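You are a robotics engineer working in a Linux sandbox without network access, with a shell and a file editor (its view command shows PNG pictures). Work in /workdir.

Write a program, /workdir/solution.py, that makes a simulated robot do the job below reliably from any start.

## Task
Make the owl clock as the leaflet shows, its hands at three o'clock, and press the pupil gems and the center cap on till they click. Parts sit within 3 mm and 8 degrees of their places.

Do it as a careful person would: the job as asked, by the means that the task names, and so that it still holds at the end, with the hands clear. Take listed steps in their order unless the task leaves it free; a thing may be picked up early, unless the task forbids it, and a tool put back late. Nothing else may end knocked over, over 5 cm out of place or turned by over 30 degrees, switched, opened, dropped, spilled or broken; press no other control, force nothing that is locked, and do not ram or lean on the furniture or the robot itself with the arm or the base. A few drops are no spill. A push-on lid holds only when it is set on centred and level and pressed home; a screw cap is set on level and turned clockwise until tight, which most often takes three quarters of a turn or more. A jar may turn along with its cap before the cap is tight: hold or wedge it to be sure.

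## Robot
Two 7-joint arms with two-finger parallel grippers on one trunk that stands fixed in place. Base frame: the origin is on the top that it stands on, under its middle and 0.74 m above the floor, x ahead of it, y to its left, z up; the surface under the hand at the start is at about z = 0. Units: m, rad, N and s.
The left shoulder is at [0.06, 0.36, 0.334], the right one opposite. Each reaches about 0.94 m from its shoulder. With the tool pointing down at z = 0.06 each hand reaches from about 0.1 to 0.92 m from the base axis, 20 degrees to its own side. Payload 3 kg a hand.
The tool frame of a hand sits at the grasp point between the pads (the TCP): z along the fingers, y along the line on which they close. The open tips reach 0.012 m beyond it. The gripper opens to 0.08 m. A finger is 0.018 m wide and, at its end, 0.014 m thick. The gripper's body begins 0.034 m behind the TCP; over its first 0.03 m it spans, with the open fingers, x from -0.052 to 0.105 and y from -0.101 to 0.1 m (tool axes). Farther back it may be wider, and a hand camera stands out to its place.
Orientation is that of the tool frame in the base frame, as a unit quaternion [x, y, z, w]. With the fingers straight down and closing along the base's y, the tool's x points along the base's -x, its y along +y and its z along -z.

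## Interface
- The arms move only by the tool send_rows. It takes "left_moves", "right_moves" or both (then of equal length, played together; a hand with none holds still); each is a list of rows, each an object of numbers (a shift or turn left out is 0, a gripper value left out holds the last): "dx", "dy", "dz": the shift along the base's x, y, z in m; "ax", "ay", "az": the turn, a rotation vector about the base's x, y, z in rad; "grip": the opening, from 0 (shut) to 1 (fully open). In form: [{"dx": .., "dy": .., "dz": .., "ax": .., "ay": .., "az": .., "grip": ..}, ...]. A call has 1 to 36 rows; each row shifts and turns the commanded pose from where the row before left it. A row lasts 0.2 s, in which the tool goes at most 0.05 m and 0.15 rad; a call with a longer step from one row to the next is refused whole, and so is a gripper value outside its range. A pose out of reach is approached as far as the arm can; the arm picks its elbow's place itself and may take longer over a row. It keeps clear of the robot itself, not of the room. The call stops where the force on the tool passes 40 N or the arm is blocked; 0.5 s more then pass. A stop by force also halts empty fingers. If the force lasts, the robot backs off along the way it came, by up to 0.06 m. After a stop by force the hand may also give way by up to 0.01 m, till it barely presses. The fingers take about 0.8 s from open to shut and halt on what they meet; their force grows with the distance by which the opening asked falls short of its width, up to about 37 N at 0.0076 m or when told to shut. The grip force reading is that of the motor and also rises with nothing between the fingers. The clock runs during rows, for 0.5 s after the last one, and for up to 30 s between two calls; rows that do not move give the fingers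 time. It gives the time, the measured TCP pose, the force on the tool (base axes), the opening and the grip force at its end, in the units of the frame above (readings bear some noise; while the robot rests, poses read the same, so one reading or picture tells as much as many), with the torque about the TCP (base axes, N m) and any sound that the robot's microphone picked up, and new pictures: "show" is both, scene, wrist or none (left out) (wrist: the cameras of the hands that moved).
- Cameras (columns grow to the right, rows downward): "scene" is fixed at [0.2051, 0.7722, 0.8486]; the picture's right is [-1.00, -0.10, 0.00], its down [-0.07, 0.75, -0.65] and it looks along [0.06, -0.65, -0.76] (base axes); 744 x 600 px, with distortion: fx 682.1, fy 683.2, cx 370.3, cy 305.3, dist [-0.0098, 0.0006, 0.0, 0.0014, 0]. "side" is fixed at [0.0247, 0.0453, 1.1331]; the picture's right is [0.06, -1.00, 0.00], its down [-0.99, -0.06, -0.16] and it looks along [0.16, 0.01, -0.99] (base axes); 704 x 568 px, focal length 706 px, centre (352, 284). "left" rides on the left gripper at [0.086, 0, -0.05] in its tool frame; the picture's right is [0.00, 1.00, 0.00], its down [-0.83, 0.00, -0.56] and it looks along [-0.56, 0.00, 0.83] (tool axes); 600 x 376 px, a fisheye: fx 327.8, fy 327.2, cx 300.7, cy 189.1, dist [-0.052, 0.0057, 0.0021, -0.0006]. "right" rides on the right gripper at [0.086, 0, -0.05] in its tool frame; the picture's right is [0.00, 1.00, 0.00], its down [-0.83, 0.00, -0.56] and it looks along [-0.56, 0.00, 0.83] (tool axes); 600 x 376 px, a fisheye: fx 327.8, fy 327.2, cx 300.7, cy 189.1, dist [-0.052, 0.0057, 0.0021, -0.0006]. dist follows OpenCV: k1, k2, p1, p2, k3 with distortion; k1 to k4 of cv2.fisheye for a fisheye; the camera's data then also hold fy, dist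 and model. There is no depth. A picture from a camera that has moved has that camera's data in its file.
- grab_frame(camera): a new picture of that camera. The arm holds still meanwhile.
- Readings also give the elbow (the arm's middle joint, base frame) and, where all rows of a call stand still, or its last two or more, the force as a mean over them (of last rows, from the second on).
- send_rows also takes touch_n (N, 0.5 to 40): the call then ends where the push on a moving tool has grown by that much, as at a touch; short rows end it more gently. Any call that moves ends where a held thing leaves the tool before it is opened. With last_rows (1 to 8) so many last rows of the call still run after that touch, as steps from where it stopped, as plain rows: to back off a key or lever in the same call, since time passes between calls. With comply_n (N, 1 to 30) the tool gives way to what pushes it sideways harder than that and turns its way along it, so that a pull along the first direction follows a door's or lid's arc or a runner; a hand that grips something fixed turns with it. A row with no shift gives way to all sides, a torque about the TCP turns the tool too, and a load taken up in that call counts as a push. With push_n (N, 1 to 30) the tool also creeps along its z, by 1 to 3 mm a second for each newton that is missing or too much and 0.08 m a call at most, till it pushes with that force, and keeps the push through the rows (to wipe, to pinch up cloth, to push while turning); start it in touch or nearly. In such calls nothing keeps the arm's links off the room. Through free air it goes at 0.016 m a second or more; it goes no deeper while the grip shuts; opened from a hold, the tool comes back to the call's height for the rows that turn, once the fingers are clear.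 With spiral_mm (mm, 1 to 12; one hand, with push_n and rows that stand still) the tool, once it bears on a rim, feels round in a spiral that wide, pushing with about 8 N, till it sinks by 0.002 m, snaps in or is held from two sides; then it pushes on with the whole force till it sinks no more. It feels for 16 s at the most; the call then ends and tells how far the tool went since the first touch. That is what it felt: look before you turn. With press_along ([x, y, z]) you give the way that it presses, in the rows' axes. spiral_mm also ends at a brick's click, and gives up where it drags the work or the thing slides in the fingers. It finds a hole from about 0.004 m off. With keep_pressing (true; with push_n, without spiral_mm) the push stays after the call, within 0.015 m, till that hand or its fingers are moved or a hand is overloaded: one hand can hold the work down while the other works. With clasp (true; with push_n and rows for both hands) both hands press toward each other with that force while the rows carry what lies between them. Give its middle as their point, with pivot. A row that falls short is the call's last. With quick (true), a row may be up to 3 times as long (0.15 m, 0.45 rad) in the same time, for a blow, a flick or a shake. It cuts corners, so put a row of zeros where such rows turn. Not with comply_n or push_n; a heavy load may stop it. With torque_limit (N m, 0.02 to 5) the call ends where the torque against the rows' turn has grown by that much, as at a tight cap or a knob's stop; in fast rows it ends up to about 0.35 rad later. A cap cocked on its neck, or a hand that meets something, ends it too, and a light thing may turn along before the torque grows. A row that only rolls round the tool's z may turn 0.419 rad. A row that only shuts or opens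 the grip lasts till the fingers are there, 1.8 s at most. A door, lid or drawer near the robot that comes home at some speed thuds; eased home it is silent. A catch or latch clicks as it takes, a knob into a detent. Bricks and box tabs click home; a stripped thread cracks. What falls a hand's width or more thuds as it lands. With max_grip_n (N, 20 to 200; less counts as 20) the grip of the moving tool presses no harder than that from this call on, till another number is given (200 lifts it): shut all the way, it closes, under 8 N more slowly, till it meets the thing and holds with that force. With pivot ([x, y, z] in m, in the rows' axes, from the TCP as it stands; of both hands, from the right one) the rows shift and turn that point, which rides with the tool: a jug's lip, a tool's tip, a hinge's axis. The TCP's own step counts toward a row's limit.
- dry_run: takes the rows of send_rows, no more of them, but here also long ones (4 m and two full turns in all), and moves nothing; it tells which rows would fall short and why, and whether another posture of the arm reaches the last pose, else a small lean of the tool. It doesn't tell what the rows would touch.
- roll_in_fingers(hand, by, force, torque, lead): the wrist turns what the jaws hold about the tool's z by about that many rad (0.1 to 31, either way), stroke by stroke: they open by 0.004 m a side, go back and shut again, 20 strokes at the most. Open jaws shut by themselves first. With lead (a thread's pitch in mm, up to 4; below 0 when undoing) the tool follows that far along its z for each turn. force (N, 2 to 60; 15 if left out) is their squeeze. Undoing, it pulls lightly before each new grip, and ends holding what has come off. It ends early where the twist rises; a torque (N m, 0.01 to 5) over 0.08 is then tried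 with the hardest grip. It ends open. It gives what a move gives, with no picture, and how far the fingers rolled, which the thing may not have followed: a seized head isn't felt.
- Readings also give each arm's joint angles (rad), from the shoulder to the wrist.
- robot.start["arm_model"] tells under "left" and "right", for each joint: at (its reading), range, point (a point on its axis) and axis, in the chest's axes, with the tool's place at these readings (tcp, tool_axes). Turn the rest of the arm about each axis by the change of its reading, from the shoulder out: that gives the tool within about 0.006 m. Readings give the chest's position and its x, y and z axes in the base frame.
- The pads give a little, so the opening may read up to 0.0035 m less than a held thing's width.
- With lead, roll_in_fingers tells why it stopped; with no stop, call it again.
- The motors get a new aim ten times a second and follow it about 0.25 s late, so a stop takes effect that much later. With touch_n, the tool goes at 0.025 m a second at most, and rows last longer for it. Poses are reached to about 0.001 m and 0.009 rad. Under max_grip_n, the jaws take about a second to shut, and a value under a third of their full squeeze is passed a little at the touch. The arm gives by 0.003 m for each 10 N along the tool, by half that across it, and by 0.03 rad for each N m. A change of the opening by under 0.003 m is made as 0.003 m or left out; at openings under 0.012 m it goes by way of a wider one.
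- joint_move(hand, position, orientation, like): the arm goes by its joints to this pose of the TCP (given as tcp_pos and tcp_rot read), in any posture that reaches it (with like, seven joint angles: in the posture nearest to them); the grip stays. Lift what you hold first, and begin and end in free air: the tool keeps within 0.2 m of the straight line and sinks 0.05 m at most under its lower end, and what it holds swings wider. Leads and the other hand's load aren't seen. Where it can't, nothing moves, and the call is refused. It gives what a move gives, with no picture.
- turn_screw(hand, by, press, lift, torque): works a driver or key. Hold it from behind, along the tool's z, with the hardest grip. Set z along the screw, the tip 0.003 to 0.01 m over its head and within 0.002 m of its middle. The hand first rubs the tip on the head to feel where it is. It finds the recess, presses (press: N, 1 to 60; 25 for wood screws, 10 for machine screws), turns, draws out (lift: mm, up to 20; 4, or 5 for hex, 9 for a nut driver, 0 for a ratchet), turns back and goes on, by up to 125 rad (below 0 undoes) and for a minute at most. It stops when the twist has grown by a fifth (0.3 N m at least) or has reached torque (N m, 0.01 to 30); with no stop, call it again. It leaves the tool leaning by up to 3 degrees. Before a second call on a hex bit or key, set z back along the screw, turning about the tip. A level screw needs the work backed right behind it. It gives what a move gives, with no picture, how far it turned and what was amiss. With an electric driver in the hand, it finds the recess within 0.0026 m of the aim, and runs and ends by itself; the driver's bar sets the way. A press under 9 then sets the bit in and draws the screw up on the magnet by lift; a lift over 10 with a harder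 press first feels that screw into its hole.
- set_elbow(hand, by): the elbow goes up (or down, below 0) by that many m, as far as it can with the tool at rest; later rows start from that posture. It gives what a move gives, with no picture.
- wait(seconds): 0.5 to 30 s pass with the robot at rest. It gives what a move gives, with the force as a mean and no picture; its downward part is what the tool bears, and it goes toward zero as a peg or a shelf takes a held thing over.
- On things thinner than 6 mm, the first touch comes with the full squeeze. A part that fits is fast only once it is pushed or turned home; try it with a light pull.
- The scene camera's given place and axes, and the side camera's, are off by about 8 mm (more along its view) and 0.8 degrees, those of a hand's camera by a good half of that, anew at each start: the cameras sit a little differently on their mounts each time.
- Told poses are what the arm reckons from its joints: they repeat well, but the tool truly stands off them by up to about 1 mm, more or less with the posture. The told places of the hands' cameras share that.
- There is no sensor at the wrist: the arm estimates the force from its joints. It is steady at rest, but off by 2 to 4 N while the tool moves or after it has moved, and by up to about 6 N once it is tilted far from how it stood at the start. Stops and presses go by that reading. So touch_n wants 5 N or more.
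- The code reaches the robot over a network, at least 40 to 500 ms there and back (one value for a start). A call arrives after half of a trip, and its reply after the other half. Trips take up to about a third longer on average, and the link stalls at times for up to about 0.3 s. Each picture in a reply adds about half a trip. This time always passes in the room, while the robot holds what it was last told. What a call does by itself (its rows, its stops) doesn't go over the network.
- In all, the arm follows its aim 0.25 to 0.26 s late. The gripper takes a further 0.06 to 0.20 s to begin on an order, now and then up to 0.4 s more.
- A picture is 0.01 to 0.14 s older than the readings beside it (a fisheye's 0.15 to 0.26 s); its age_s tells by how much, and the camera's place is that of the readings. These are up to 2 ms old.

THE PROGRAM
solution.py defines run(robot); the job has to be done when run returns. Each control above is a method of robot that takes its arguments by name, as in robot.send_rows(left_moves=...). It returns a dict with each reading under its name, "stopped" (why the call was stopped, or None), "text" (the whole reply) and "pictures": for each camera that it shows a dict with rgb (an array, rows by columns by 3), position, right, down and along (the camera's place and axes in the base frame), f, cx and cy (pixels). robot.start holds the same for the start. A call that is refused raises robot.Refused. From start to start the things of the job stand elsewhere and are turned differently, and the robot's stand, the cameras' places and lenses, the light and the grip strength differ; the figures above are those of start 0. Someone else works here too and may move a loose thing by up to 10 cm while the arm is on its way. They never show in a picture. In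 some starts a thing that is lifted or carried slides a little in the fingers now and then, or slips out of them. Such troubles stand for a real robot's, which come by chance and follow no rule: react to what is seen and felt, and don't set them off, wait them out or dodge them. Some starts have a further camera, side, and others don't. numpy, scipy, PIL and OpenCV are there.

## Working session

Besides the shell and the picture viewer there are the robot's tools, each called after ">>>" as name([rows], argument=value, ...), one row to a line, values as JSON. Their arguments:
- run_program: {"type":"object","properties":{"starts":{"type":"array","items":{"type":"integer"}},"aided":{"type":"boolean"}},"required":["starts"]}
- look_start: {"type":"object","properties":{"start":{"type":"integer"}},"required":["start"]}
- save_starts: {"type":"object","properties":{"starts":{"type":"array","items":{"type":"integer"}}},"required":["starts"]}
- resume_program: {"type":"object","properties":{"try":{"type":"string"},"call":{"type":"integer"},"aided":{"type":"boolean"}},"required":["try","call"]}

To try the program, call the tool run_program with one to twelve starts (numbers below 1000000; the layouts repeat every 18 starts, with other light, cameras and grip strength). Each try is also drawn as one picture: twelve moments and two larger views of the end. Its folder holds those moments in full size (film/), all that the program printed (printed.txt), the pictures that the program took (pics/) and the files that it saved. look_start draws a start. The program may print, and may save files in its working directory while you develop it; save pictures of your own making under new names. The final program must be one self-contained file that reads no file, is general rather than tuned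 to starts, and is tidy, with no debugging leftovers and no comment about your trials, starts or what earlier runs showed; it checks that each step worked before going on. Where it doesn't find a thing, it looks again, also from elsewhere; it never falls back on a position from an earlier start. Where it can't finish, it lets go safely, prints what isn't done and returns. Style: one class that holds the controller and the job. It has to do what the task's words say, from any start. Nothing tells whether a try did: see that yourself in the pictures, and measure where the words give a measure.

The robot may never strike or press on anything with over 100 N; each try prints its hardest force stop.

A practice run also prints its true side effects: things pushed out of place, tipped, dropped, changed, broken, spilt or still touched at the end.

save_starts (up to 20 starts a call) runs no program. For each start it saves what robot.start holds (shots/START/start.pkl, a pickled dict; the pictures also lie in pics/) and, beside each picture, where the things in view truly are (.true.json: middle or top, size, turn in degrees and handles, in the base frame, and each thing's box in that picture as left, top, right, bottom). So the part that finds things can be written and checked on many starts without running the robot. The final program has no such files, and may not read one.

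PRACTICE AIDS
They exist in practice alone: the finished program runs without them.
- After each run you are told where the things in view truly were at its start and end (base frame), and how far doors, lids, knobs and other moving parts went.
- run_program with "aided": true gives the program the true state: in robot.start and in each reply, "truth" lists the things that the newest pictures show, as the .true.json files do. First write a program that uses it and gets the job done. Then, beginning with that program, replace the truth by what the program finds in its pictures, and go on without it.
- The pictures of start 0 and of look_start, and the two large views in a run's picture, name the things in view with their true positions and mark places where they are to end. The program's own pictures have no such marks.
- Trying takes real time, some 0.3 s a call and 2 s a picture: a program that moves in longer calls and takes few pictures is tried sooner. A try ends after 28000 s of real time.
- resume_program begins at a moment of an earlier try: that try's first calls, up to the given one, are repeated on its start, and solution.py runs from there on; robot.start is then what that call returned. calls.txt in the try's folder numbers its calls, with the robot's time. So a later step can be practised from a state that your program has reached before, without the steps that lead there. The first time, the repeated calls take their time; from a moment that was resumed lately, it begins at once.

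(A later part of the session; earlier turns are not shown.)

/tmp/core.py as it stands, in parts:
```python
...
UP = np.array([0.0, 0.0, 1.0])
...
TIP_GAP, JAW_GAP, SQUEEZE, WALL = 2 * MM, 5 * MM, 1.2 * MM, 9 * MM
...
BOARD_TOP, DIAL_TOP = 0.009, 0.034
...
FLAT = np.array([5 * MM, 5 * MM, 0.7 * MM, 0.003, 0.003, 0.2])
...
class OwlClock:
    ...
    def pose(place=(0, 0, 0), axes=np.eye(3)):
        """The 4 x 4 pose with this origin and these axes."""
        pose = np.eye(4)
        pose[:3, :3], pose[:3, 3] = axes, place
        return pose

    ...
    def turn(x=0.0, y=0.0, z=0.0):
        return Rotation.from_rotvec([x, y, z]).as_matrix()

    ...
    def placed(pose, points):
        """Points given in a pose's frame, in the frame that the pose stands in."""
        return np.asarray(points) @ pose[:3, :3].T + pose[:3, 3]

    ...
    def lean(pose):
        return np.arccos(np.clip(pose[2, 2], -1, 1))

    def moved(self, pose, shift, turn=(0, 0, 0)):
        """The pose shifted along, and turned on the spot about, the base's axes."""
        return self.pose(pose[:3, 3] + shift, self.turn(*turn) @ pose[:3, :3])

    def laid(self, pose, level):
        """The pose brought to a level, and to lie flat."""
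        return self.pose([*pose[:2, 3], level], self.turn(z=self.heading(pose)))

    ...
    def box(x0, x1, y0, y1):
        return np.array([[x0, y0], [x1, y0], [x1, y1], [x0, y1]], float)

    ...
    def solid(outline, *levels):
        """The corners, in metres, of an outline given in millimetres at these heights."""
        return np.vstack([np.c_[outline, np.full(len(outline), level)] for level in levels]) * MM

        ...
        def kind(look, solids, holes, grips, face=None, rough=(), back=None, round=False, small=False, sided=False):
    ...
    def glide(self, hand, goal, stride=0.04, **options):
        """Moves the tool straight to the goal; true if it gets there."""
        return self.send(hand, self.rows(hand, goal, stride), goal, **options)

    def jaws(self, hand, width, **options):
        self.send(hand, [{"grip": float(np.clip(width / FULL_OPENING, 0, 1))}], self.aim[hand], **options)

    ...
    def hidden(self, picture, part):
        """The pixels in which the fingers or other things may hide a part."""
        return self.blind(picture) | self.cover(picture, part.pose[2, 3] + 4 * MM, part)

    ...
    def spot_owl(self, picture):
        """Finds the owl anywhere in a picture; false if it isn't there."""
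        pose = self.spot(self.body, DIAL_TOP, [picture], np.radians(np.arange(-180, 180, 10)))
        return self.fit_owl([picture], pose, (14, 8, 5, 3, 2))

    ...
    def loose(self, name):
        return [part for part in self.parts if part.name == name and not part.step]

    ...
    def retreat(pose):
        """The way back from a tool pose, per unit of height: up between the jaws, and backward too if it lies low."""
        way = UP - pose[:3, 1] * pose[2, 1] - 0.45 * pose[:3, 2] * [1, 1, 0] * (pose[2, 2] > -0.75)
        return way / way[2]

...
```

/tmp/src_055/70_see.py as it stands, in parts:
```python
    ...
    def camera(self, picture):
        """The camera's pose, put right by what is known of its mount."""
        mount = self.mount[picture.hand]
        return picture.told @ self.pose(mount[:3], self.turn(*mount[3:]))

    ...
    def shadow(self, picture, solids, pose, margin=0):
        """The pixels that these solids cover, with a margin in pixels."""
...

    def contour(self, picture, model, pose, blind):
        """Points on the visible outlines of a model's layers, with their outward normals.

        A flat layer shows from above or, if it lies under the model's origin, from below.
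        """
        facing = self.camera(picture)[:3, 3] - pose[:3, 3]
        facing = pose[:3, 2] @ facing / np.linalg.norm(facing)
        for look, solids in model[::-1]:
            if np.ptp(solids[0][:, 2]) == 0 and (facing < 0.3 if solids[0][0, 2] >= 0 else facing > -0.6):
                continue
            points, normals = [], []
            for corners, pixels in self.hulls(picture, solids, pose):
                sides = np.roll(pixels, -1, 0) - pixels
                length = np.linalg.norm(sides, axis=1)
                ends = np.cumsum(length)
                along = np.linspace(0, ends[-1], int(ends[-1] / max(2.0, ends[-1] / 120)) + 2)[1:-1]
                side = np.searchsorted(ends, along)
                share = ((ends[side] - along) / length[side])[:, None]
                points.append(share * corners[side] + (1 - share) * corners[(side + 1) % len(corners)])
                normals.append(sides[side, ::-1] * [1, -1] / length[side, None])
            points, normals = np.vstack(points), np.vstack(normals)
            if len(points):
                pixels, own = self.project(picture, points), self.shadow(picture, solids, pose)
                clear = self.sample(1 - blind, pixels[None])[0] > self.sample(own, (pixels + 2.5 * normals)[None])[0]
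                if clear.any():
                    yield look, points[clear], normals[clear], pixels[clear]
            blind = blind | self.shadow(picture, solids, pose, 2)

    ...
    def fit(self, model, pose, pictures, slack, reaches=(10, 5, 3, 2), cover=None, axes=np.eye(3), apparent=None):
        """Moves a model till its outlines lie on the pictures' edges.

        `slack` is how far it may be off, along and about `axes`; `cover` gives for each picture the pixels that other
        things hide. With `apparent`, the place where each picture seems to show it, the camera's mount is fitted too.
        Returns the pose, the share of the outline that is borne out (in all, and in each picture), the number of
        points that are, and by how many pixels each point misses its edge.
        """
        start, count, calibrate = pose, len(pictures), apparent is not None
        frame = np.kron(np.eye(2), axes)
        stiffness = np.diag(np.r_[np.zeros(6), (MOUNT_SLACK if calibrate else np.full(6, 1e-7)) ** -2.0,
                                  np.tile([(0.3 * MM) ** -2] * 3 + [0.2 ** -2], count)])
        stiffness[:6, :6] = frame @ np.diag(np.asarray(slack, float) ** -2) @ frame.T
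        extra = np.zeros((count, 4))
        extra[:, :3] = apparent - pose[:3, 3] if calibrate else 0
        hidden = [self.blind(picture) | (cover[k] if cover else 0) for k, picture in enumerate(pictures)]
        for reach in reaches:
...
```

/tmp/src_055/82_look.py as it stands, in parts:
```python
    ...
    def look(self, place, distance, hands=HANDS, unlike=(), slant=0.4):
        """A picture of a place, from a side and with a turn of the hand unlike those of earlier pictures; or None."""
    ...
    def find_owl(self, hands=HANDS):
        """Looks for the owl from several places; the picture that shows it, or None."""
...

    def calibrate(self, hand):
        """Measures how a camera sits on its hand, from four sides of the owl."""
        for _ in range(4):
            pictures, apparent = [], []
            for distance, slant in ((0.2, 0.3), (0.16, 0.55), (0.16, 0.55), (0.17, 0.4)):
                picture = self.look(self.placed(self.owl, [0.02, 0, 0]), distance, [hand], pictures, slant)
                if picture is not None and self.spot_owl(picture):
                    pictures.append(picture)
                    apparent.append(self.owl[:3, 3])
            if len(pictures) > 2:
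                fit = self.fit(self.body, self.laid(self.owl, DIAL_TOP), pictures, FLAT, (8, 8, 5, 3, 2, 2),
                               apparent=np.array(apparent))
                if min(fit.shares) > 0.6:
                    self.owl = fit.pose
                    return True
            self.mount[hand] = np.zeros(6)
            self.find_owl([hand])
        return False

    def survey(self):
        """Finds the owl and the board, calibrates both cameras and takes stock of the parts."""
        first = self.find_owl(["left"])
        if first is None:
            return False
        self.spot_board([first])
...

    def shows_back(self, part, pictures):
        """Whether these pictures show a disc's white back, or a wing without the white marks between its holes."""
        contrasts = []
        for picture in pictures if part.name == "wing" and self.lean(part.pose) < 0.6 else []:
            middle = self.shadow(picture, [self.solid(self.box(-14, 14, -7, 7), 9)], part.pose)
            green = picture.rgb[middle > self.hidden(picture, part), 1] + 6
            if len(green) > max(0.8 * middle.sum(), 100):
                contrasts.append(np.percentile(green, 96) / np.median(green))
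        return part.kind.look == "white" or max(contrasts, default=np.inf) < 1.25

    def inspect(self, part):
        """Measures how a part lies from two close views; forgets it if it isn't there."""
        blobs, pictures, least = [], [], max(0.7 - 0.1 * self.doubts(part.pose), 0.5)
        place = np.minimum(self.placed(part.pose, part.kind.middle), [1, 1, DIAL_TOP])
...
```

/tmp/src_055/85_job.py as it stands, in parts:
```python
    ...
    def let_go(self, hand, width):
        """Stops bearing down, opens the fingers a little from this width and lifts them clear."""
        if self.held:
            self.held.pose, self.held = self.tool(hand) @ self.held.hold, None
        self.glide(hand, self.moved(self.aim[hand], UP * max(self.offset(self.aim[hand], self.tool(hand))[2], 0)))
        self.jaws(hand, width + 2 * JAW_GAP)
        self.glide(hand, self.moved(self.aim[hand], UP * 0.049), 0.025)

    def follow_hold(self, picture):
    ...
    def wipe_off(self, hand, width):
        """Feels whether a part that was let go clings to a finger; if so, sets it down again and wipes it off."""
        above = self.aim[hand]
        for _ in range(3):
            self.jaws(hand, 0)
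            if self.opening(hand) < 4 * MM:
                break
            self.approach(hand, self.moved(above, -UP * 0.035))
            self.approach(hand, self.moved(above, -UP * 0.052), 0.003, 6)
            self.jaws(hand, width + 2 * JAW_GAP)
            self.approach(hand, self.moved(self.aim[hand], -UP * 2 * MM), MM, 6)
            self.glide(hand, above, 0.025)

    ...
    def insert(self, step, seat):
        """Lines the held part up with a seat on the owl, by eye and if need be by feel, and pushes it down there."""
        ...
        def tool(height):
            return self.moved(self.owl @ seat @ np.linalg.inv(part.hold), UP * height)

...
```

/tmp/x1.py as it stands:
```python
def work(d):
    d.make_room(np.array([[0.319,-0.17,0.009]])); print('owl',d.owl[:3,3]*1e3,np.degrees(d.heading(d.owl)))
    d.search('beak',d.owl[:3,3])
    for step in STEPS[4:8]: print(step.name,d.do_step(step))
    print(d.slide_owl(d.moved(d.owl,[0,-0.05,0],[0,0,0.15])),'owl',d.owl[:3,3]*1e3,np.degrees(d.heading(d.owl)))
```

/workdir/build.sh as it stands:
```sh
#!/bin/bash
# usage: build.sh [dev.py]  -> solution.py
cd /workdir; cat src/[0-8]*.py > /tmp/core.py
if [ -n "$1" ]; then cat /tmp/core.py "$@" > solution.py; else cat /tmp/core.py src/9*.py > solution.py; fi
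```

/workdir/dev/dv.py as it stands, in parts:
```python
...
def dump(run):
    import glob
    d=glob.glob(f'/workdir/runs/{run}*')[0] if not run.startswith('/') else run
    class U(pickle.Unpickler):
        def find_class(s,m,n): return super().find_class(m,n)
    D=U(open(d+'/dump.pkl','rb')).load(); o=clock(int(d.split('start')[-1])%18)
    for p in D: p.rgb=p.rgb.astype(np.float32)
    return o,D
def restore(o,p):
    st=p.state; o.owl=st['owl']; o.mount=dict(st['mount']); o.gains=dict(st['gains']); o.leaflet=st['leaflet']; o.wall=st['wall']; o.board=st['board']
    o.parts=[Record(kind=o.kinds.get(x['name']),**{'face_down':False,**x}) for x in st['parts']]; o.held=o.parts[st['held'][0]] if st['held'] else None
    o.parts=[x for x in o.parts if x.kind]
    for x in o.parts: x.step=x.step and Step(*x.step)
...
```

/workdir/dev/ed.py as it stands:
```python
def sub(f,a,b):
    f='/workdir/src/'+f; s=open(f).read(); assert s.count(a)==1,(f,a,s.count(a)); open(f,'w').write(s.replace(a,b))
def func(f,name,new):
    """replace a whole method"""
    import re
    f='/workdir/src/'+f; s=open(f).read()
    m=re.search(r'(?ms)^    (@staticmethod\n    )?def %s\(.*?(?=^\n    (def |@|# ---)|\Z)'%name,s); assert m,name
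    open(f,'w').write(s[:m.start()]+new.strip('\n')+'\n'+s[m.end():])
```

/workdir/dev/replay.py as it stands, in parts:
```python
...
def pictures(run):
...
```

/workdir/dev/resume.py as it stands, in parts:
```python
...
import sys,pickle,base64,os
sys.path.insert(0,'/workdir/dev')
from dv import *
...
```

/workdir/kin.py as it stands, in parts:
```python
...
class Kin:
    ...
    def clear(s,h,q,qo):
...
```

View /tmp/v/a.png

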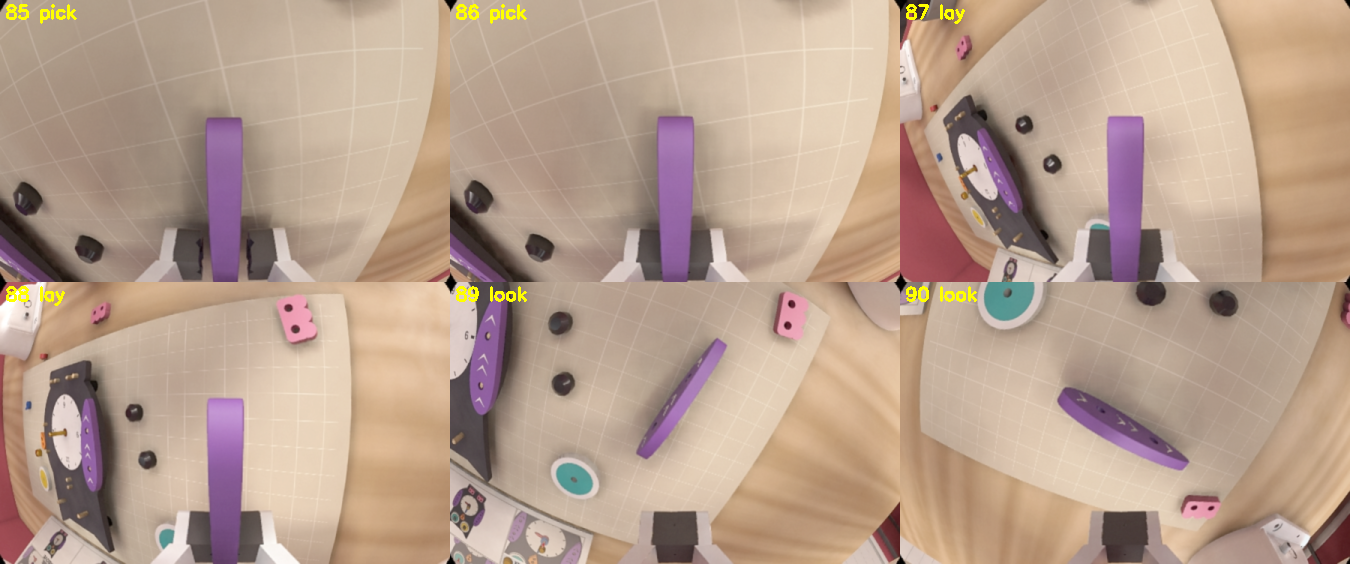

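```bash
cd /workdir && cat > /tmp/e.py <<'EOF'
import sys; sys.path.insert(0,'/workdir/dev')
from ed import *
func('82_look.py','calibrate','''
    def calibrate(self, hand):
        """Measures how a camera sits on its hand: roughly from afar, then from four sides of the owl."""
        def fit(pictures, apparent):
            return self.fit(self.body, self.laid(self.owl, DIAL_TOP), pictures, FLAT, (8, 8, 5, 3, 2, 2),
                            apparent=np.array(apparent))

        for _ in range(4):
            self.mount[hand], pictures, apparent = np.zeros(6), [], []
            overview = self.find_owl([hand])
            if overview is not None:
                self.owl = fit([overview], [self.owl[:3, 3]]).pose
            for distance, slant in ((0.2, 0.3), (0.16, 0.55), (0.16, 0.55), (0.17, 0.4)):
                picture = self.look(self.placed(self.owl, [0.02, 0, 0]), distance, [hand], pictures, slant)
                if picture is not None and self.spot_owl(picture):
                    pictures.append(picture)
                    apparent.append(self.owl[:3, 3])
            if len(pictures) > 2:
                together = fit(pictures, apparent)
                if min(together.shares) > 0.6:
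                    self.owl = together.pose
                    return True
        return False
''')
func('82_look.py','shows_back','''
    def shows_back(self, part, pictures):
        """Whether the side taken for a part's face is its back: a disc's white one, or a wing's without white marks."""
        contrasts = {True: [], False: []}
        for picture in pictures if part.name == "wing" else []:
            facing = self.facing(picture, part.pose)
            middle = self.shadow(picture, [self.solid(self.box(-14, 14, -7, 7), 9 * (facing > 0))], part.pose)
            green = picture.rgb[middle > self.hidden(picture, part), 1] + 6
            if abs(facing) > 0.25 and len(green) > max(0.8 * middle.sum(), 100):
                contrasts[facing > 0].append(np.percentile(green, 96) / np.median(green))
        return (part.kind.look == "white" or max(contrasts[True], default=np.inf) < 1.25
                or max(contrasts[False], default=0) > 1.25)
''')
sub('70_see.py','''        facing = self.camera(picture)[:3, 3] - pose[:3, 3]
        facing = pose[:3, 2] @ facing / np.linalg.norm(facing)
''','''        facing = self.facing(picture, pose)
''')
sub('70_see.py','''    def contour(self, picture, model, pose, blind):''','''    def facing(self, picture, pose):
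        """The cosine of the angle at which the camera looks on a thing's top; below 0 if it sees the underside."""
        sight = self.camera(picture)[:3, 3] - pose[:3, 3]
        return pose[:3, 2] @ sight / np.linalg.norm(sight)

    def contour(self, picture, model, pose, blind):''')
f='85_job.py'
sub(f,'''opens the fingers a little from this width and lifts them clear."""''','''opens the fingers a little from this width and draws them back along the pads."""''')
sub(f,'''        self.jaws(hand, width + 2 * JAW_GAP)
        self.glide(hand, self.moved(self.aim[hand], UP * 0.049), 0.025)
''','''        self.jaws(hand, width + 2 * JAW_GAP)
        self.glide(hand, self.moved(self.aim[hand], self.retreat(self.aim[hand]) * 0.049), 0.025)
''')
sub(f,"        above = self.aim[hand]\n","        above, down = self.aim[hand], -self.retreat(self.aim[hand])\n")
sub(f,"self.moved(above, -UP * 0.035)","self.moved(above, down * 0.035)")
sub(f,"self.moved(above, -UP * 0.052)","self.moved(above, down * 0.052)")
EOF
python3 /tmp/e.py; cat > /tmp/t3.py <<'EOF'
import sys; sys.path.insert(0,'/workdir/dev')
from dv import *
import copy
o,D=dump('056_start235')
for n in range(2,len(D)):
    if D[n].by=='pick' and D[n-1].by=='look' and D[n-2].by=='look':
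        restore(o,D[n]); part=min(o.loose('wing'),key=lambda p:np.linalg.norm(p.pose[:2,3]-D[n].tool[:2,3])); out=[]
        for picture in D[n-2:n]:
            facing=o.facing(picture,part.pose); middle=o.shadow(picture,[o.solid(o.box(-14,14,-7,7),9*(facing>0))],part.pose); g=picture.rgb[middle>o.hidden(picture,part),1]+6
            out.append('f%+.2f n%d c%.2f'%(facing,len(g),np.percentile(g,96)/np.median(g) if len(g) else 0))
        print(n,'lean %.0f'%np.degrees(o.lean(part.pose)),out,o.shows_back(part,D[n-2:n]))
o,D=dump('056_start233'); rng=np.random.default_rng(1)
for err in ([0,0,0,0,0,0],[0,0,8,0,0,0],[0,0,-8,0,0,0],[8,-8,6,.02,-.02,.02],[-8,8,-6,-.02,.02,-.02],[0,0,28,0,0,0],[0,0,-28,0,0,0],[6,6,-34,.02,.02,0],[0,0,34,0,0,0]):
    P=[copy.copy(p) for p in D[:5]]
    for p in P: p.told=p.told@o.pose(np.array(err[:3])*1e-3,o.turn(*err[3:]))
    o.owl=None; q=P[1:]; o.look=lambda *a,**k: q.pop(0); o.find_owl=lambda h: P[0] if o.spot_owl(P[0]) else 1/0
    try: r=o.calibrate('left')
    except Exception as e: r=type(e).__name__
    print(err,r,o.mount['left']*1e3+np.r_[err[:3],np.array(err[3:])*1e3],o.owl is not None and o.owl[:3,3]*1e3)
EOF
python3 /tmp/t3.py
```

```text
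15 lean 0 ['f+0.89 n1253 c2.32', 'f+0.90 n1275 c1.86'] False
21 lean 0 ['f+0.90 n970 c1.05', 'f+0.90 n1256 c1.09'] True
29 lean 0 ['f+0.98 n1107 c1.04', 'f+0.76 n616 c1.04'] True
45 lean 0 ['f+0.90 n1268 c2.35', 'f+0.98 n1346 c2.37'] False
58 lean 90 ['f-0.38 n356 c1.08', 'f+0.49 n725 c2.73'] False
67 lean 90 ['f+0.13 n117 c1.08', 'f+0.42 n583 c1.04'] True
75 lean 90 ['f-0.08 n135 c1.10', 'f+0.47 n399 c1.86'] False
83 lean 90 ['f+0.24 n289 c1.84', 'f+0.40 n601 c2.22'] False
91 lean 90 ['f+0.23 n281 c1.79', 'f+0.39 n599 c2.02'] False
98 lean 90 ['f+0.19 n243 c1.59', 'f+0.44 n656 c2.14'] False
106 lean 90 ['f+0.19 n256 c1.49', 'f+0.43 n655 c2.21'] False
114 lean 90 ['f+0.19 n246 c1.63', 'f+0.33 n473 c1.77'] False
122 lean 91 ['f-0.03 n66 c1.21', 'f+0.43 n604 c1.97'] False
130 lean 90 ['f-0.07 n144 c1.20', 'f+0.47 n677 c1.04'] True
137 lean 90 ['f+0.01 n93 c1.09', 'f+0.46 n664 c2.20'] False
146 lean 90 ['f-0.17 n277 c1.66', 'f-0.24 n413 c1.85'] False
154 lean 90 ['f+0.11 n126 c1.48', 'f+0.48 n733 c2.24'] False
162 lean 90 ['f+0.22 n262 c1.68', 'f+0.41 n626 c2.04'] False
171 lean 90 ['f+0.06 n58 c1.15', 'f-0.43 n687 c1.95'] True
179 lean 90 ['f-0.11 n170 c1.07', 'f+0.62 n511 c2.00'] False
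187 lean 90 ['f+0.19 n251 c1.68', 'f+0.32 n486 c1.88'] False
195 lean 90 ['f+0.19 n246 c1.65', 'f+0.33 n492 c1.90'] False
203 lean 90 ['f+0.18 n246 c1.59', 'f+0.33 n464 c1.93'] False
211 lean 0 ['f+0.93 n1228 c1.06', 'f+0.90 n1305 c1.04'] True
[0, 0, 0, 0, 0, 0] True [  2.08   5.57 -14.39  -6.27  -1.71   2.9 ] [289.86  80.35  33.6 ]
[0, 0, 8, 0, 0, 0] True [  2.1    5.54 -14.31  -6.2   -1.82   3.04] [289.85  80.36  33.52]
[0, 0, -8, 0, 0, 0] True [  2.13   5.61 -14.48  -6.25  -1.93   3.15] [289.88  80.33  33.69]
[8, -8, 6, 0.02, -0.02, 0.02] True [  2.53   5.13 -14.42  -6.63  -4.76   8.55] [289.84  80.42  33.48]
[-8, 8, -6, -0.02, 0.02, -0.02] True [  1.74   6.07 -14.37  -5.89   1.27  -2.43] [289.89  80.27  33.73]
[0, 0, 28, 0, 0, 0] True [  2.09   5.43 -14.11  -6.3   -1.82   3.02] [289.82  80.39  33.31]
[0, 0, -28, 0, 0, 0] True [  2.17   5.7  -14.68  -6.3   -2.12   3.45] [289.91  80.3   33.9 ]
[6, 6, -34, 0.02, 0.02, 0] True [  1.72   6.22 -14.93  -6.09  -1.55   2.55] [289.92  80.25  34.08]
[0, 0, 34, 0, 0, 0] True [  2.1    5.4  -14.04  -6.32  -1.9    3.11] [289.81  80.41  33.25]
```

```bash
cd /workdir && sed -i 's/if abs(facing) > 0.25 and/if abs(facing) > 0.15 and/' src/82_look.py; awk '$2>655 && $2<664' runs/056_start235/calls.txt
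```

```text
396 655.2 s send_rows
397 656.4 s send_rows
398 658.5 s send_rows
399 660.6 s joint_move
400 661.9 s wait
401 662.2 s grab_frame
```

>>> save_starts(starts=[235])

```text
shots/235: start.pkl, pics/000_scene.true.json, pics/000_right.true.json, pics/000_left.true.json, pics/000_side.true.json
```

```bash
cd /workdir && echo "COUNT=1" > /tmp/x1.py && python3 dev/resume.py 056_start235 89 /tmp/x1.py; cat dev/slip.py
```

```text
# injects slip-outs while a part is carried
class Slip(Dev):
    count=None; drops=0; carried=None; busy=False
    def maybe(s,hand):
        if s.busy or s.held is None or not s.holding(): s.carried=s.carried if s.busy else None; return False
        if s.carried is None:
            if not hasattr(s,'rng'): s.rng=np.random.default_rng(int(abs(s.owl[1,3])*1e7)%100000); s.times={}
            s.carried=s.held; n=s.times.get(s.held.name,0)
            s.count=s.rng.integers(1,7) if s.rng.random()<(0.6 if s.held.kind.sided else 0.25) and n<1 and s.drops<6 else -1
        s.count-=1
        if s.count!=-1 or s.tool(hand)[2,3]<0.05: s.count+=s.count==-1; return False
        s.busy=True; s.drops+=1; s.times[s.held.name]=s.times.get(s.held.name,0)+1
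        T=s.aim[hand]; d=s.rng.normal(size=2); d*=s.rng.uniform(.003,.02)/np.linalg.norm(d)*(T[2,3]>.1)
        pitch=s.rng.uniform(.5,1.2) if T[2,3]>.1 and s.held.kind.sided and s.rng.random()<.6 else 0
        a=T[:3,1]*pitch
        if pitch: s.glide(hand,s.moved(T,0,a))
        rows=[dict(dx=d[0],dy=d[1]) for _ in range(3)]; rows[0]['grip']=(s.held.width+.008)/.08
        s.send(hand,rows); s.note(s.robot.wait(seconds=1))
        if pitch: s.glide(hand,s.moved(s.aim[hand],0,-a))
        if T[2,3]>.085: s.jaws(hand,0)
        else: s.glide(hand,s.moved(s.aim[hand],UP*.03)); s.jaws(hand,0)
        s.robot.grab_frame(camera='scene')
        s.log('SLIP',s.held.name,'at',T[:3,3]*1e3,'pitch %.1f'%pitch,[(t['centre'],t['tilt']) for t in s.truth or [] if t['name']==NM[s.held.name]])
        s.state=dict(s.state,stopped='the held thing left the tool'); s.busy=False
        return True
    def send(s,hand,rows,goal=None,**k):
        if goal is not None and 'grip' not in rows[0] and sys._getframe(2).f_code.co_name!='let_go' and s.maybe(hand): return False
        return super().send(hand,rows,goal,**k)
    def hop(s,hand,*a):
        return False if s.maybe(hand) else super().hop(hand,*a)
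def run(robot):
    d=Slip(robot)
    try: d.build()
    except Exception: traceback.print_exc(); d.log(traceback.format_exc())
    finally: pickle.dump(d.dump,open('dump.pkl','wb'))
```

>>> resume_program(try="056_start235", call=398)

```text
start 235: the program ran to its end; ended at 771 s after 78 calls; force stops 0; side effects: none; picture: runs/058_start235/film.png
truly, at the start (base frame, m): owl clock body middle [0.325, -0.02, 0.036], turned -90.0 degrees; owl wing middle [0.297, 0.234, 0.014], turned 104.0 degrees; yellow eye disc middle [0.4, -0.195, 0.014], turned -90.0 degrees; owl foot middle [0.127, 0.018, 0.005], turned 95.0 degrees; owl wing middle [0.379, -0.282, 0.014], turned -105.0 degrees; teal eye disc middle [0.4, 0.155, 0.014], turned -90.0 degrees; owl foot middle [0.188, 0.272, 0.014], turned -166.0 degrees; owl beak middle [0.319, -0.17, 0.014], turned -70.0 degrees; hour hand middle [0.153, -0.195, 0.006], turned 85.0 degrees; minute hand middle [0.254, -0.289, 0.014], turned -172.0 degrees; pupil gem middle [0.31, 0.125, 0.016], turned -90.0 degrees; pupil gem middle [0.273, 0.148, 0.016], turned 120.0 degrees; center cap middle [0.348, -0.212, 0.016], turned -173.0 degrees; owl clock leaflet middle [0.595, -0.02, 0.133], turned -90.0 degrees
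truly, at the end (base frame, m): owl clock body middle [0.324, -0.02, 0.036], turned -90.0 degrees; owl wing middle [0.3, -0.096, 0.039], turned -88.0 degrees; yellow eye disc middle [0.4, -0.195, 0.014], turned -90.0 degrees; owl foot middle [0.127, 0.018, 0.005], turned 95.0 degrees; owl wing middle [0.3, 0.055, 0.039], turned -92.0 degrees; teal eye disc middle [0.4, 0.155, 0.014], turned -90.0 degrees; owl foot middle [0.188, 0.272, 0.014], turned -166.0 degrees; owl beak middle [0.319, -0.17, 0.014], turned -70.0 degrees; hour hand middle [0.153, -0.195, 0.006], turned 85.0 degrees; minute hand middle [0.252, -0.288, 0.014], turned -168.0 degrees; pupil gem middle [0.31, 0.125, 0.016], turned -90.0 degrees; pupil gem middle [0.262, 0.108, 0.016], turned 134.0 degrees; center cap middle [0.348, -0.212, 0.016], turned -173.0 degrees; beige project board middle [0.325, -0.02, 0.005], turned -90.0 degrees; owl clock leaflet middle [0.595, -0.02, 0.133], turned -90.0 degrees
```

```bash
cd /workdir; sed -e 's/(0.6 if s.held.kind.sided else 0.25)/(0.15 if s.held.name in ("foot","beak") else 0.5)/' -e 's/pitch=s.rng.uniform(.5,1.2) if T\[2,3\]>.1 and s.held.kind.sided and s.rng.random()<.6 else 0/pitch=s.rng.uniform(.7,1.35) if T[2,3]>.1 and s.held.name not in ("foot","beak") and s.rng.random()<.8 else 0/' -e 's/s.rng.integers(1,7)/s.rng.integers(2,5)/' dev/slip.py > dev/slip2.py; diff dev/slip.py dev/slip2.py | grep -c '^>'; cat dev/log.py dev/slip2.py > /tmp/x.py; ./build.sh /tmp/x.py; rm -rf /tmp/src_059; cp -r src /tmp/src_059
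```

```text
2
```

>>> run_program(starts=[240,241,242,243,244,245,246,247])

```text
start 240: the program ran to its end; ended at 1426 s after 999 calls; force stops 0; side effects: oc minute is still touched; picture: runs/059_start240/film.png
truly, at the start (base frame, m): owl clock body middle [0.325, -0.02, 0.036], turned -90.0 degrees; owl wing middle [0.337, 0.29, 0.014], turned 0.0 degrees; yellow eye disc middle [0.435, -0.222, 0.014], turned -13.0 degrees; owl foot middle [0.246, 0.315, 0.012], turned -162.0 degrees; owl wing middle [0.416, -0.35, 0.014], turned -26.0 degrees; teal eye disc middle [0.405, 0.186, 0.014], turned 83.0 degrees; owl foot middle [0.174, 0.247, 0.014], turned 30.0 degrees; owl beak middle [0.319, -0.17, 0.014], turned -70.0 degrees; hour hand middle [0.127, -0.138, 0.005], turned -124.0 degrees; minute hand middle [0.08, -0.247, 0.005], turned 117.0 degrees; pupil gem middle [0.305, 0.099, 0.016], turned -19.0 degrees; pupil gem middle [0.274, 0.159, 0.016], turned 126.0 degrees; center cap middle [0.336, -0.233, 0.016], turned -49.0 degrees; owl clock leaflet middle [0.595, -0.02, 0.133], turned -90.0 degrees; beige project board middle [0.325, -0.02, 0.005], turned -90.0 degrees
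truly, at the end (base frame, m): owl clock body middle [0.326, -0.021, 0.036], turned -90.0 degrees; owl wing middle [0.301, 0.054, 0.039], turned -92.0 degrees; yellow eye disc middle [0.4, 0.013, 0.039], turned 171.0 degrees; owl foot middle [0.214, -0.05, 0.039], turned -90.0 degrees; owl wing middle [0.3, -0.096, 0.039], turned -88.0 degrees; teal eye disc middle [0.4, -0.055, 0.039], turned -33.0 degrees; owl foot middle [0.215, 0.01, 0.039], turned -91.0 degrees; owl beak middle [0.362, -0.02, 0.039], turned -90.0 degrees; hour hand middle [0.291, -0.032, 0.04], turned 179.0 degrees; minute hand middle [0.078, -0.267, 0.008], turned 42.0 degrees; pupil gem middle [0.4, 0.013, 0.05], turned -98.0 degrees; pupil gem middle [0.4, -0.055, 0.05], turned 73.0 degrees; center cap middle [0.336, -0.233, 0.016], turned -49.0 degrees
Not done: minute hand, cap

start 241: the program ran to its end; ended at 1621 s after 1069 calls; force stops 0; side effects: none; picture: runs/059_start241/film.png
truly, at the start (base frame, m): owl clock body middle [0.325, -0.02, 0.036], turned -90.0 degrees; owl wing middle [0.379, 0.315, 0.013], turned 158.0 degrees; yellow eye disc middle [0.448, -0.215, 0.014], turned 29.0 degrees; owl foot middle [0.235, 0.276, 0.014], turned -142.0 degrees; owl wing middle [0.338, -0.336, 0.014], turned 106.0 degrees; teal eye disc middle [0.371, 0.144, 0.014], turned 154.0 degrees; owl foot middle [0.166, 0.231, 0.014], turned -33.0 degrees; owl beak middle [0.408, -0.141, 0.014], turned 93.0 degrees; hour hand middle [0.154, -0.147, 0.01], turned 64.0 degrees; minute hand middle [0.171, -0.24, 0.014], turned 17.0 degrees; pupil gem middle [0.295, 0.143, 0.016], turned 147.0 degrees; pupil gem middle [0.31, 0.18, 0.016], turned -90.0 degrees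; center cap middle [0.32, -0.225, 0.016], turned -90.0 degrees; owl clock leaflet middle [0.595, -0.02, 0.133], turned -90.0 degrees; beige project board middle [0.325, -0.02, 0.005], turned -90.0 degrees
truly, at the end (base frame, m): owl clock body middle [0.342, 0.019, 0.036], turned -93.0 degrees; owl wing middle [0.321, 0.096, 0.039], turned -94.0 degrees; yellow eye disc middle [0.418, 0.049, 0.039], turned 94.0 degrees; owl foot middle [0.229, -0.006, 0.039], turned -92.0 degrees; owl wing middle [0.314, -0.055, 0.039], turned -90.0 degrees; teal eye disc middle [0.414, -0.018, 0.039], turned -84.0 degrees; owl foot middle [0.232, 0.054, 0.039], turned -92.0 degrees; owl beak middle [0.379, 0.017, 0.039], turned -92.0 degrees; hour hand middle [0.153, -0.147, 0.01], turned 64.0 degrees; minute hand middle [0.171, -0.24, 0.014], turned 17.0 degrees; pupil gem middle [0.418, 0.05, 0.05], turned 87.0 degrees; pupil gem middle [0.369, -0.024, 0.043], turned -20.0 degrees; center cap middle [0.32, -0.225, 0.016], turned -90.0 degrees
Not done: gem, hour hand, minute hand, cap

start 242: the program ran to its end; ended at 1507 s after 1004 calls; force stops 0; side effects: none; picture: runs/059_start242/film.png
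truly, at the start (base frame, m): owl clock body middle [0.325, -0.02, 0.036], turned -90.0 degrees; owl wing middle [0.297, 0.316, 0.013], turned -12.0 degrees; yellow eye disc middle [0.4, -0.195, 0.014], turned -90.0 degrees; owl foot middle [0.129, 0.107, 0.005], turned -78.0 degrees; owl wing middle [0.347, -0.338, 0.014], turned 125.0 degrees; teal eye disc middle [0.414, 0.199, 0.014], turned -63.0 degrees; owl foot middle [0.208, 0.27, 0.014], turned 65.0 degrees; owl beak middle [0.465, -0.172, 0.014], turned 128.0 degrees; hour hand middle [0.152, -0.177, 0.01], turned 71.0 degrees; minute hand middle [0.163, -0.245, 0.013], turned -153.0 degrees; pupil gem middle [0.294, 0.116, 0.016], turned -169.0 degrees; pupil gem middle [0.278, 0.154, 0.016], turned -126.0 degrees; center cap middle [0.32, -0.225, 0.016], turned -90.0 degrees; owl clock leaflet middle [0.599, -0.025, 0.133], turned -90.0 degrees
truly, at the end (base frame, m): owl clock body middle [0.322, -0.023, 0.036], turned -91.0 degrees; owl wing middle [0.299, 0.053, 0.039], turned -93.0 degrees; yellow eye disc middle [0.397, 0.009, 0.039], turned -102.0 degrees; owl foot middle [0.211, 0.011, 0.039], turned -92.0 degrees; owl wing middle [0.295, -0.097, 0.039], turned -90.0 degrees; teal eye disc middle [0.395, -0.058, 0.039], turned -160.0 degrees; owl foot middle [0.21, -0.05, 0.039], turned -92.0 degrees; owl beak middle [0.358, -0.023, 0.039], turned -91.0 degrees; hour hand middle [0.287, -0.032, 0.04], turned 179.0 degrees; minute hand middle [0.304, -0.021, 0.049], turned -91.0 degrees; pupil gem middle [0.395, -0.058, 0.05], turned 110.0 degrees; pupil gem middle [0.397, 0.01, 0.05], turned 114.0 degrees; center cap middle [0.287, -0.021, 0.061], turned -22.0 degrees
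The owl clock is made.

start 243: the program ran to its end; ended at 1020 s after 857 calls; force stops 0; side effects: none; picture: runs/059_start243/film.png
truly, at the start (base frame, m): owl clock body middle [0.325, 0.08, 0.036], turned -90.0 degrees; owl wing middle [0.424, 0.394, 0.014], turned -29.0 degrees; yellow eye disc middle [0.394, -0.074, 0.014], turned 6.0 degrees; owl foot middle [0.262, 0.204, 0.014], turned 14.0 degrees; owl wing middle [0.417, -0.181, 0.014], turned -6.0 degrees; teal eye disc middle [0.39, 0.217, 0.014], turned -166.0 degrees; owl foot middle [0.137, 0.205, 0.005], turned 138.0 degrees; owl beak middle [0.319, -0.071, 0.014], turned -70.0 degrees; hour hand middle [0.164, -0.053, 0.014], turned 105.0 degrees; minute hand middle [0.077, -0.094, 0.005], turned 40.0 degrees; pupil gem middle [0.31, 0.225, 0.016], turned -90.0 degrees; pupil gem middle [0.303, 0.304, 0.016], turned 38.0 degrees; center cap middle [0.32, -0.125, 0.016], turned -90.0 degrees; owl clock leaflet middle [0.6, 0.077, 0.133], turned -91.0 degrees
truly, at the end (base frame, m): owl clock body middle [0.32, 0.087, 0.036], turned -96.0 degrees; owl wing middle [0.288, 0.014, 0.039], turned -93.0 degrees; yellow eye disc middle [0.397, 0.114, 0.039], turned -95.0 degrees; owl foot middle [0.212, 0.127, 0.039], turned -95.0 degrees; owl wing middle [0.303, 0.164, 0.039], turned -98.0 degrees; teal eye disc middle [0.39, 0.046, 0.039], turned 175.0 degrees; owl foot middle [0.206, 0.068, 0.039], turned -94.0 degrees; owl beak middle [0.356, 0.083, 0.039], turned -96.0 degrees; hour hand middle [0.284, 0.08, 0.04], turned 174.0 degrees; minute hand middle [0.302, 0.089, 0.049], turned -96.0 degrees; pupil gem middle [0.397, 0.113, 0.05], turned -143.0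 degrees; pupil gem middle [0.39, 0.046, 0.05], turned -143.0 degrees; center cap middle [0.285, 0.09, 0.061], turned 14.0 degrees
The owl clock is made.

start 244: the program ran to its end; ended at 1112 s after 900 calls; force stops 0; side effects: none; picture: runs/059_start244/film.png
truly, at the start (base frame, m): owl clock body middle [0.325, -0.02, 0.036], turned -90.0 degrees; owl wing middle [0.387, 0.273, 0.014], turned -132.0 degrees; yellow eye disc middle [0.441, -0.219, 0.014], turned -166.0 degrees; owl foot middle [0.115, 0.147, 0.005], turned -76.0 degrees; owl wing middle [0.38, -0.31, 0.014], turned 116.0 degrees; teal eye disc middle [0.422, 0.136, 0.014], turned -128.0 degrees; owl foot middle [0.23, 0.253, 0.014], turned 167.0 degrees; owl beak middle [0.319, -0.171, 0.014], turned -70.0 degrees; hour hand middle [0.061, -0.168, 0.005], turned 103.0 degrees; minute hand middle [0.272, -0.229, 0.014], turned -150.0 degrees; pupil gem middle [0.31, 0.125, 0.016], turned -90.0 degrees; pupil gem middle [0.281, 0.165, 0.016], turned 28.0 degrees; center cap middle [0.34, -0.219, 0.016], turned -94.0 degrees; owl clock leaflet middle [0.595, -0.02, 0.133], turned -90.0 degrees; beige project board middle [0.325, -0.02, 0.005], turned -90.0 degrees
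truly, at the end (base frame, m): owl clock body middle [0.326, -0.019, 0.036], turned -90.0 degrees; owl wing middle [0.301, 0.057, 0.039], turned -91.0 degrees; yellow eye disc middle [0.401, 0.016, 0.039], turned -73.0 degrees; owl foot middle [0.215, 0.011, 0.039], turned -90.0 degrees; owl wing middle [0.303, -0.094, 0.039], turned -88.0 degrees; teal eye disc middle [0.401, -0.051, 0.039], turned 138.0 degrees; owl foot middle [0.216, -0.05, 0.039], turned -90.0 degrees; owl beak middle [0.363, -0.018, 0.039], turned -89.0 degrees; hour hand middle [0.292, -0.029, 0.04], turned 178.0 degrees; minute hand middle [0.309, -0.019, 0.049], turned -89.0 degrees; pupil gem middle [0.401, -0.052, 0.05], turned 42.0 degrees; pupil gem middle [0.401, 0.016, 0.05], turned -47.0 degrees; center cap middle [0.292, -0.019, 0.061], turned -89.0 degrees
The owl clock is made.

start 245: the program ran to its end; ended at 1575 s after 1083 calls; force stops 2, the hardest at 40 N; side effects: none; picture: runs/059_start245/film.png
truly, at the start (base frame, m): owl clock body middle [0.325, -0.02, 0.036], turned -90.0 degrees; owl wing middle [0.294, 0.278, 0.014], turned 23.0 degrees; yellow eye disc middle [0.4, -0.195, 0.014], turned -90.0 degrees; owl foot middle [0.074, 0.162, 0.005], turned -37.0 degrees; owl wing middle [0.36, -0.325, 0.014], turned 68.0 degrees; teal eye disc middle [0.403, 0.125, 0.014], turned -87.0 degrees; owl foot middle [0.257, 0.186, 0.014], turned -146.0 degrees; owl beak middle [0.46, -0.188, 0.014], turned -92.0 degrees; hour hand middle [0.219, -0.15, 0.014], turned -177.0 degrees; minute hand middle [0.189, -0.25, 0.014], turned -43.0 degrees; pupil gem middle [0.31, 0.125, 0.016], turned -90.0 degrees; pupil gem middle [0.31, 0.18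, 0.016], turned -90.0 degrees; center cap middle [0.328, -0.192, 0.016], turned -141.0 degrees; owl clock leaflet middle [0.595, -0.02, 0.133], turned -90.0 degrees
truly, at the end (base frame, m): owl clock body middle [0.324, -0.021, 0.036], turned -92.0 degrees; owl wing middle [0.301, 0.055, 0.039], turned -94.0 degrees; yellow eye disc middle [0.399, 0.011, 0.039], turned 170.0 degrees; owl foot middle [0.212, -0.048, 0.039], turned -92.0 degrees; owl wing middle [0.297, -0.096, 0.039], turned -90.0 degrees; teal eye disc middle [0.397, -0.057, 0.039], turned -54.0 degrees; owl foot middle [0.213, 0.012, 0.039], turned -92.0 degrees; owl beak middle [0.361, -0.022, 0.039], turned -93.0 degrees; hour hand middle [0.289, -0.031, 0.04], turned 178.0 degrees; minute hand middle [0.307, -0.02, 0.049], turned -91.0 degrees; pupil gem middle [0.399, 0.011, 0.05], turned -156.0 degrees; pupil gem middle [0.397, -0.057, 0.05], turned 166.0 degrees; center cap middle [0.289, -0.02, 0.061], turned 120.0 degrees
The owl clock is made.

start 246: the program ran to its end; ended at 1144 s after 830 calls; force stops 0; side effects: none; picture: runs/059_start246/film.png
truly, at the start (base frame, m): owl clock body middle [0.325, 0.18, 0.036], turned -90.0 degrees; owl wing middle [0.343, 0.457, 0.014], turned 89.0 degrees; yellow eye disc middle [0.442, 0.022, 0.014], turned -32.0 degrees; owl foot middle [0.112, 0.073, 0.005], turned 98.0 degrees; owl wing middle [0.401, -0.138, 0.014], turned 139.0 degrees; teal eye disc middle [0.437, 0.353, 0.014], turned -149.0 degrees; owl foot middle [0.166, 0.177, 0.014], turned -125.0 degrees; owl beak middle [0.319, 0.029, 0.014], turned -70.0 degrees; hour hand middle [0.204, 0.025, 0.014], turned -120.0 degrees; minute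 hand middle [0.162, -0.063, 0.014], turned 19.0 degrees; pupil gem middle [0.273, 0.363, 0.016], turned -56.0 degrees; pupil gem middle [0.31, 0.38, 0.016], turned -90.0 degrees; center cap middle [0.32, -0.025, 0.016], turned -90.0 degrees; owl clock leaflet middle [0.595, 0.18, 0.133], turned -90.0 degrees; beige project board middle [0.325, 0.18, 0.005], turned -90.0 degrees
truly, at the end (base frame, m): owl clock body middle [0.324, 0.181, 0.036], turned -90.0 degrees; owl wing middle [0.3, 0.257, 0.039], turned -92.0 degrees; yellow eye disc middle [0.398, 0.216, 0.039], turned -37.0 degrees; owl foot middle [0.213, 0.152, 0.039], turned -90.0 degrees; owl wing middle [0.299, 0.106, 0.039], turned -88.0 degrees; teal eye disc middle [0.398, 0.148, 0.039], turned -162.0 degrees; owl foot middle [0.213, 0.212, 0.039], turned -90.0 degrees; owl beak middle [0.361, 0.182, 0.039], turned -93.0 degrees; hour hand middle [0.204, 0.025, 0.014], turned -120.0 degrees; minute hand middle [0.162, -0.063, 0.014], turned 19.0 degrees; pupil gem middle [0.153, 0.407, 0.007], turned 7.0 degrees; pupil gem middle [0.399, 0.216, 0.05], turned 67.0 degrees; center cap middle [0.32, -0.025, 0.016], turned -90.0 degrees
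Not done: gem, hour hand, minute hand, cap

start 247: the program ran to its end; ended at 1525 s after 961 calls; force stops 0; side effects: none; picture: runs/059_start247/film.png
truly, at the start (base frame, m): owl clock body middle [0.325, -0.02, 0.036], turned -90.0 degrees; owl wing middle [0.405, 0.322, 0.012], turned 169.0 degrees; yellow eye disc middle [0.436, -0.155, 0.014], turned 89.0 degrees; owl foot middle [0.146, 0.015, 0.005], turned 173.0 degrees; owl wing middle [0.432, -0.308, 0.014], turned -34.0 degrees; teal eye disc middle [0.316, 0.174, 0.014], turned -131.0 degrees; owl foot middle [0.179, 0.229, 0.014], turned 36.0 degrees; owl beak middle [0.319, -0.17, 0.014], turned -70.0 degrees; hour hand middle [0.15, -0.074, 0.009], turned 98.0 degrees; minute hand middle [0.252, -0.168, 0.014], turned 146.0 degrees; pupil gem middle [0.288, 0.112, 0.016], turned 140.0 degrees; pupil gem middle [0.303, 0.27, 0.016], turned 109.0 degrees; center cap middle [0.32, -0.225, 0.016], turned -90.0 degrees; owl clock leaflet middle [0.595, -0.02, 0.133], turned -90.0 degrees; beige project board middle [0.325, -0.02, 0.005], turned -90.0 degrees
truly, at the end (base frame, m): owl clock body middle [0.325, -0.021, 0.036], turned -90.0 degrees; owl wing middle [0.3, 0.054, 0.039], turned -92.0 degrees; yellow eye disc middle [0.4, 0.013, 0.039], turned 122.0 degrees; owl foot middle [0.214, 0.009, 0.039], turned -90.0 degrees; owl wing middle [0.301, -0.096, 0.039], turned -88.0 degrees; teal eye disc middle [0.4, -0.055, 0.039], turned -76.0 degrees; owl foot middle [0.214, -0.052, 0.039], turned -90.0 degrees; owl beak middle [0.362, -0.021, 0.039], turned -91.0 degrees; hour hand middle [0.29, -0.031, 0.04], turned 180.0 degrees; minute hand middle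 [0.308, -0.021, 0.049], turned -90.0 degrees; pupil gem middle [0.399, 0.014, 0.05], turned 69.0 degrees; pupil gem middle [0.4, -0.054, 0.05], turned -3.0 degrees; center cap middle [0.29, -0.021, 0.061], turned -147.0 degrees
The owl clock is made.
```

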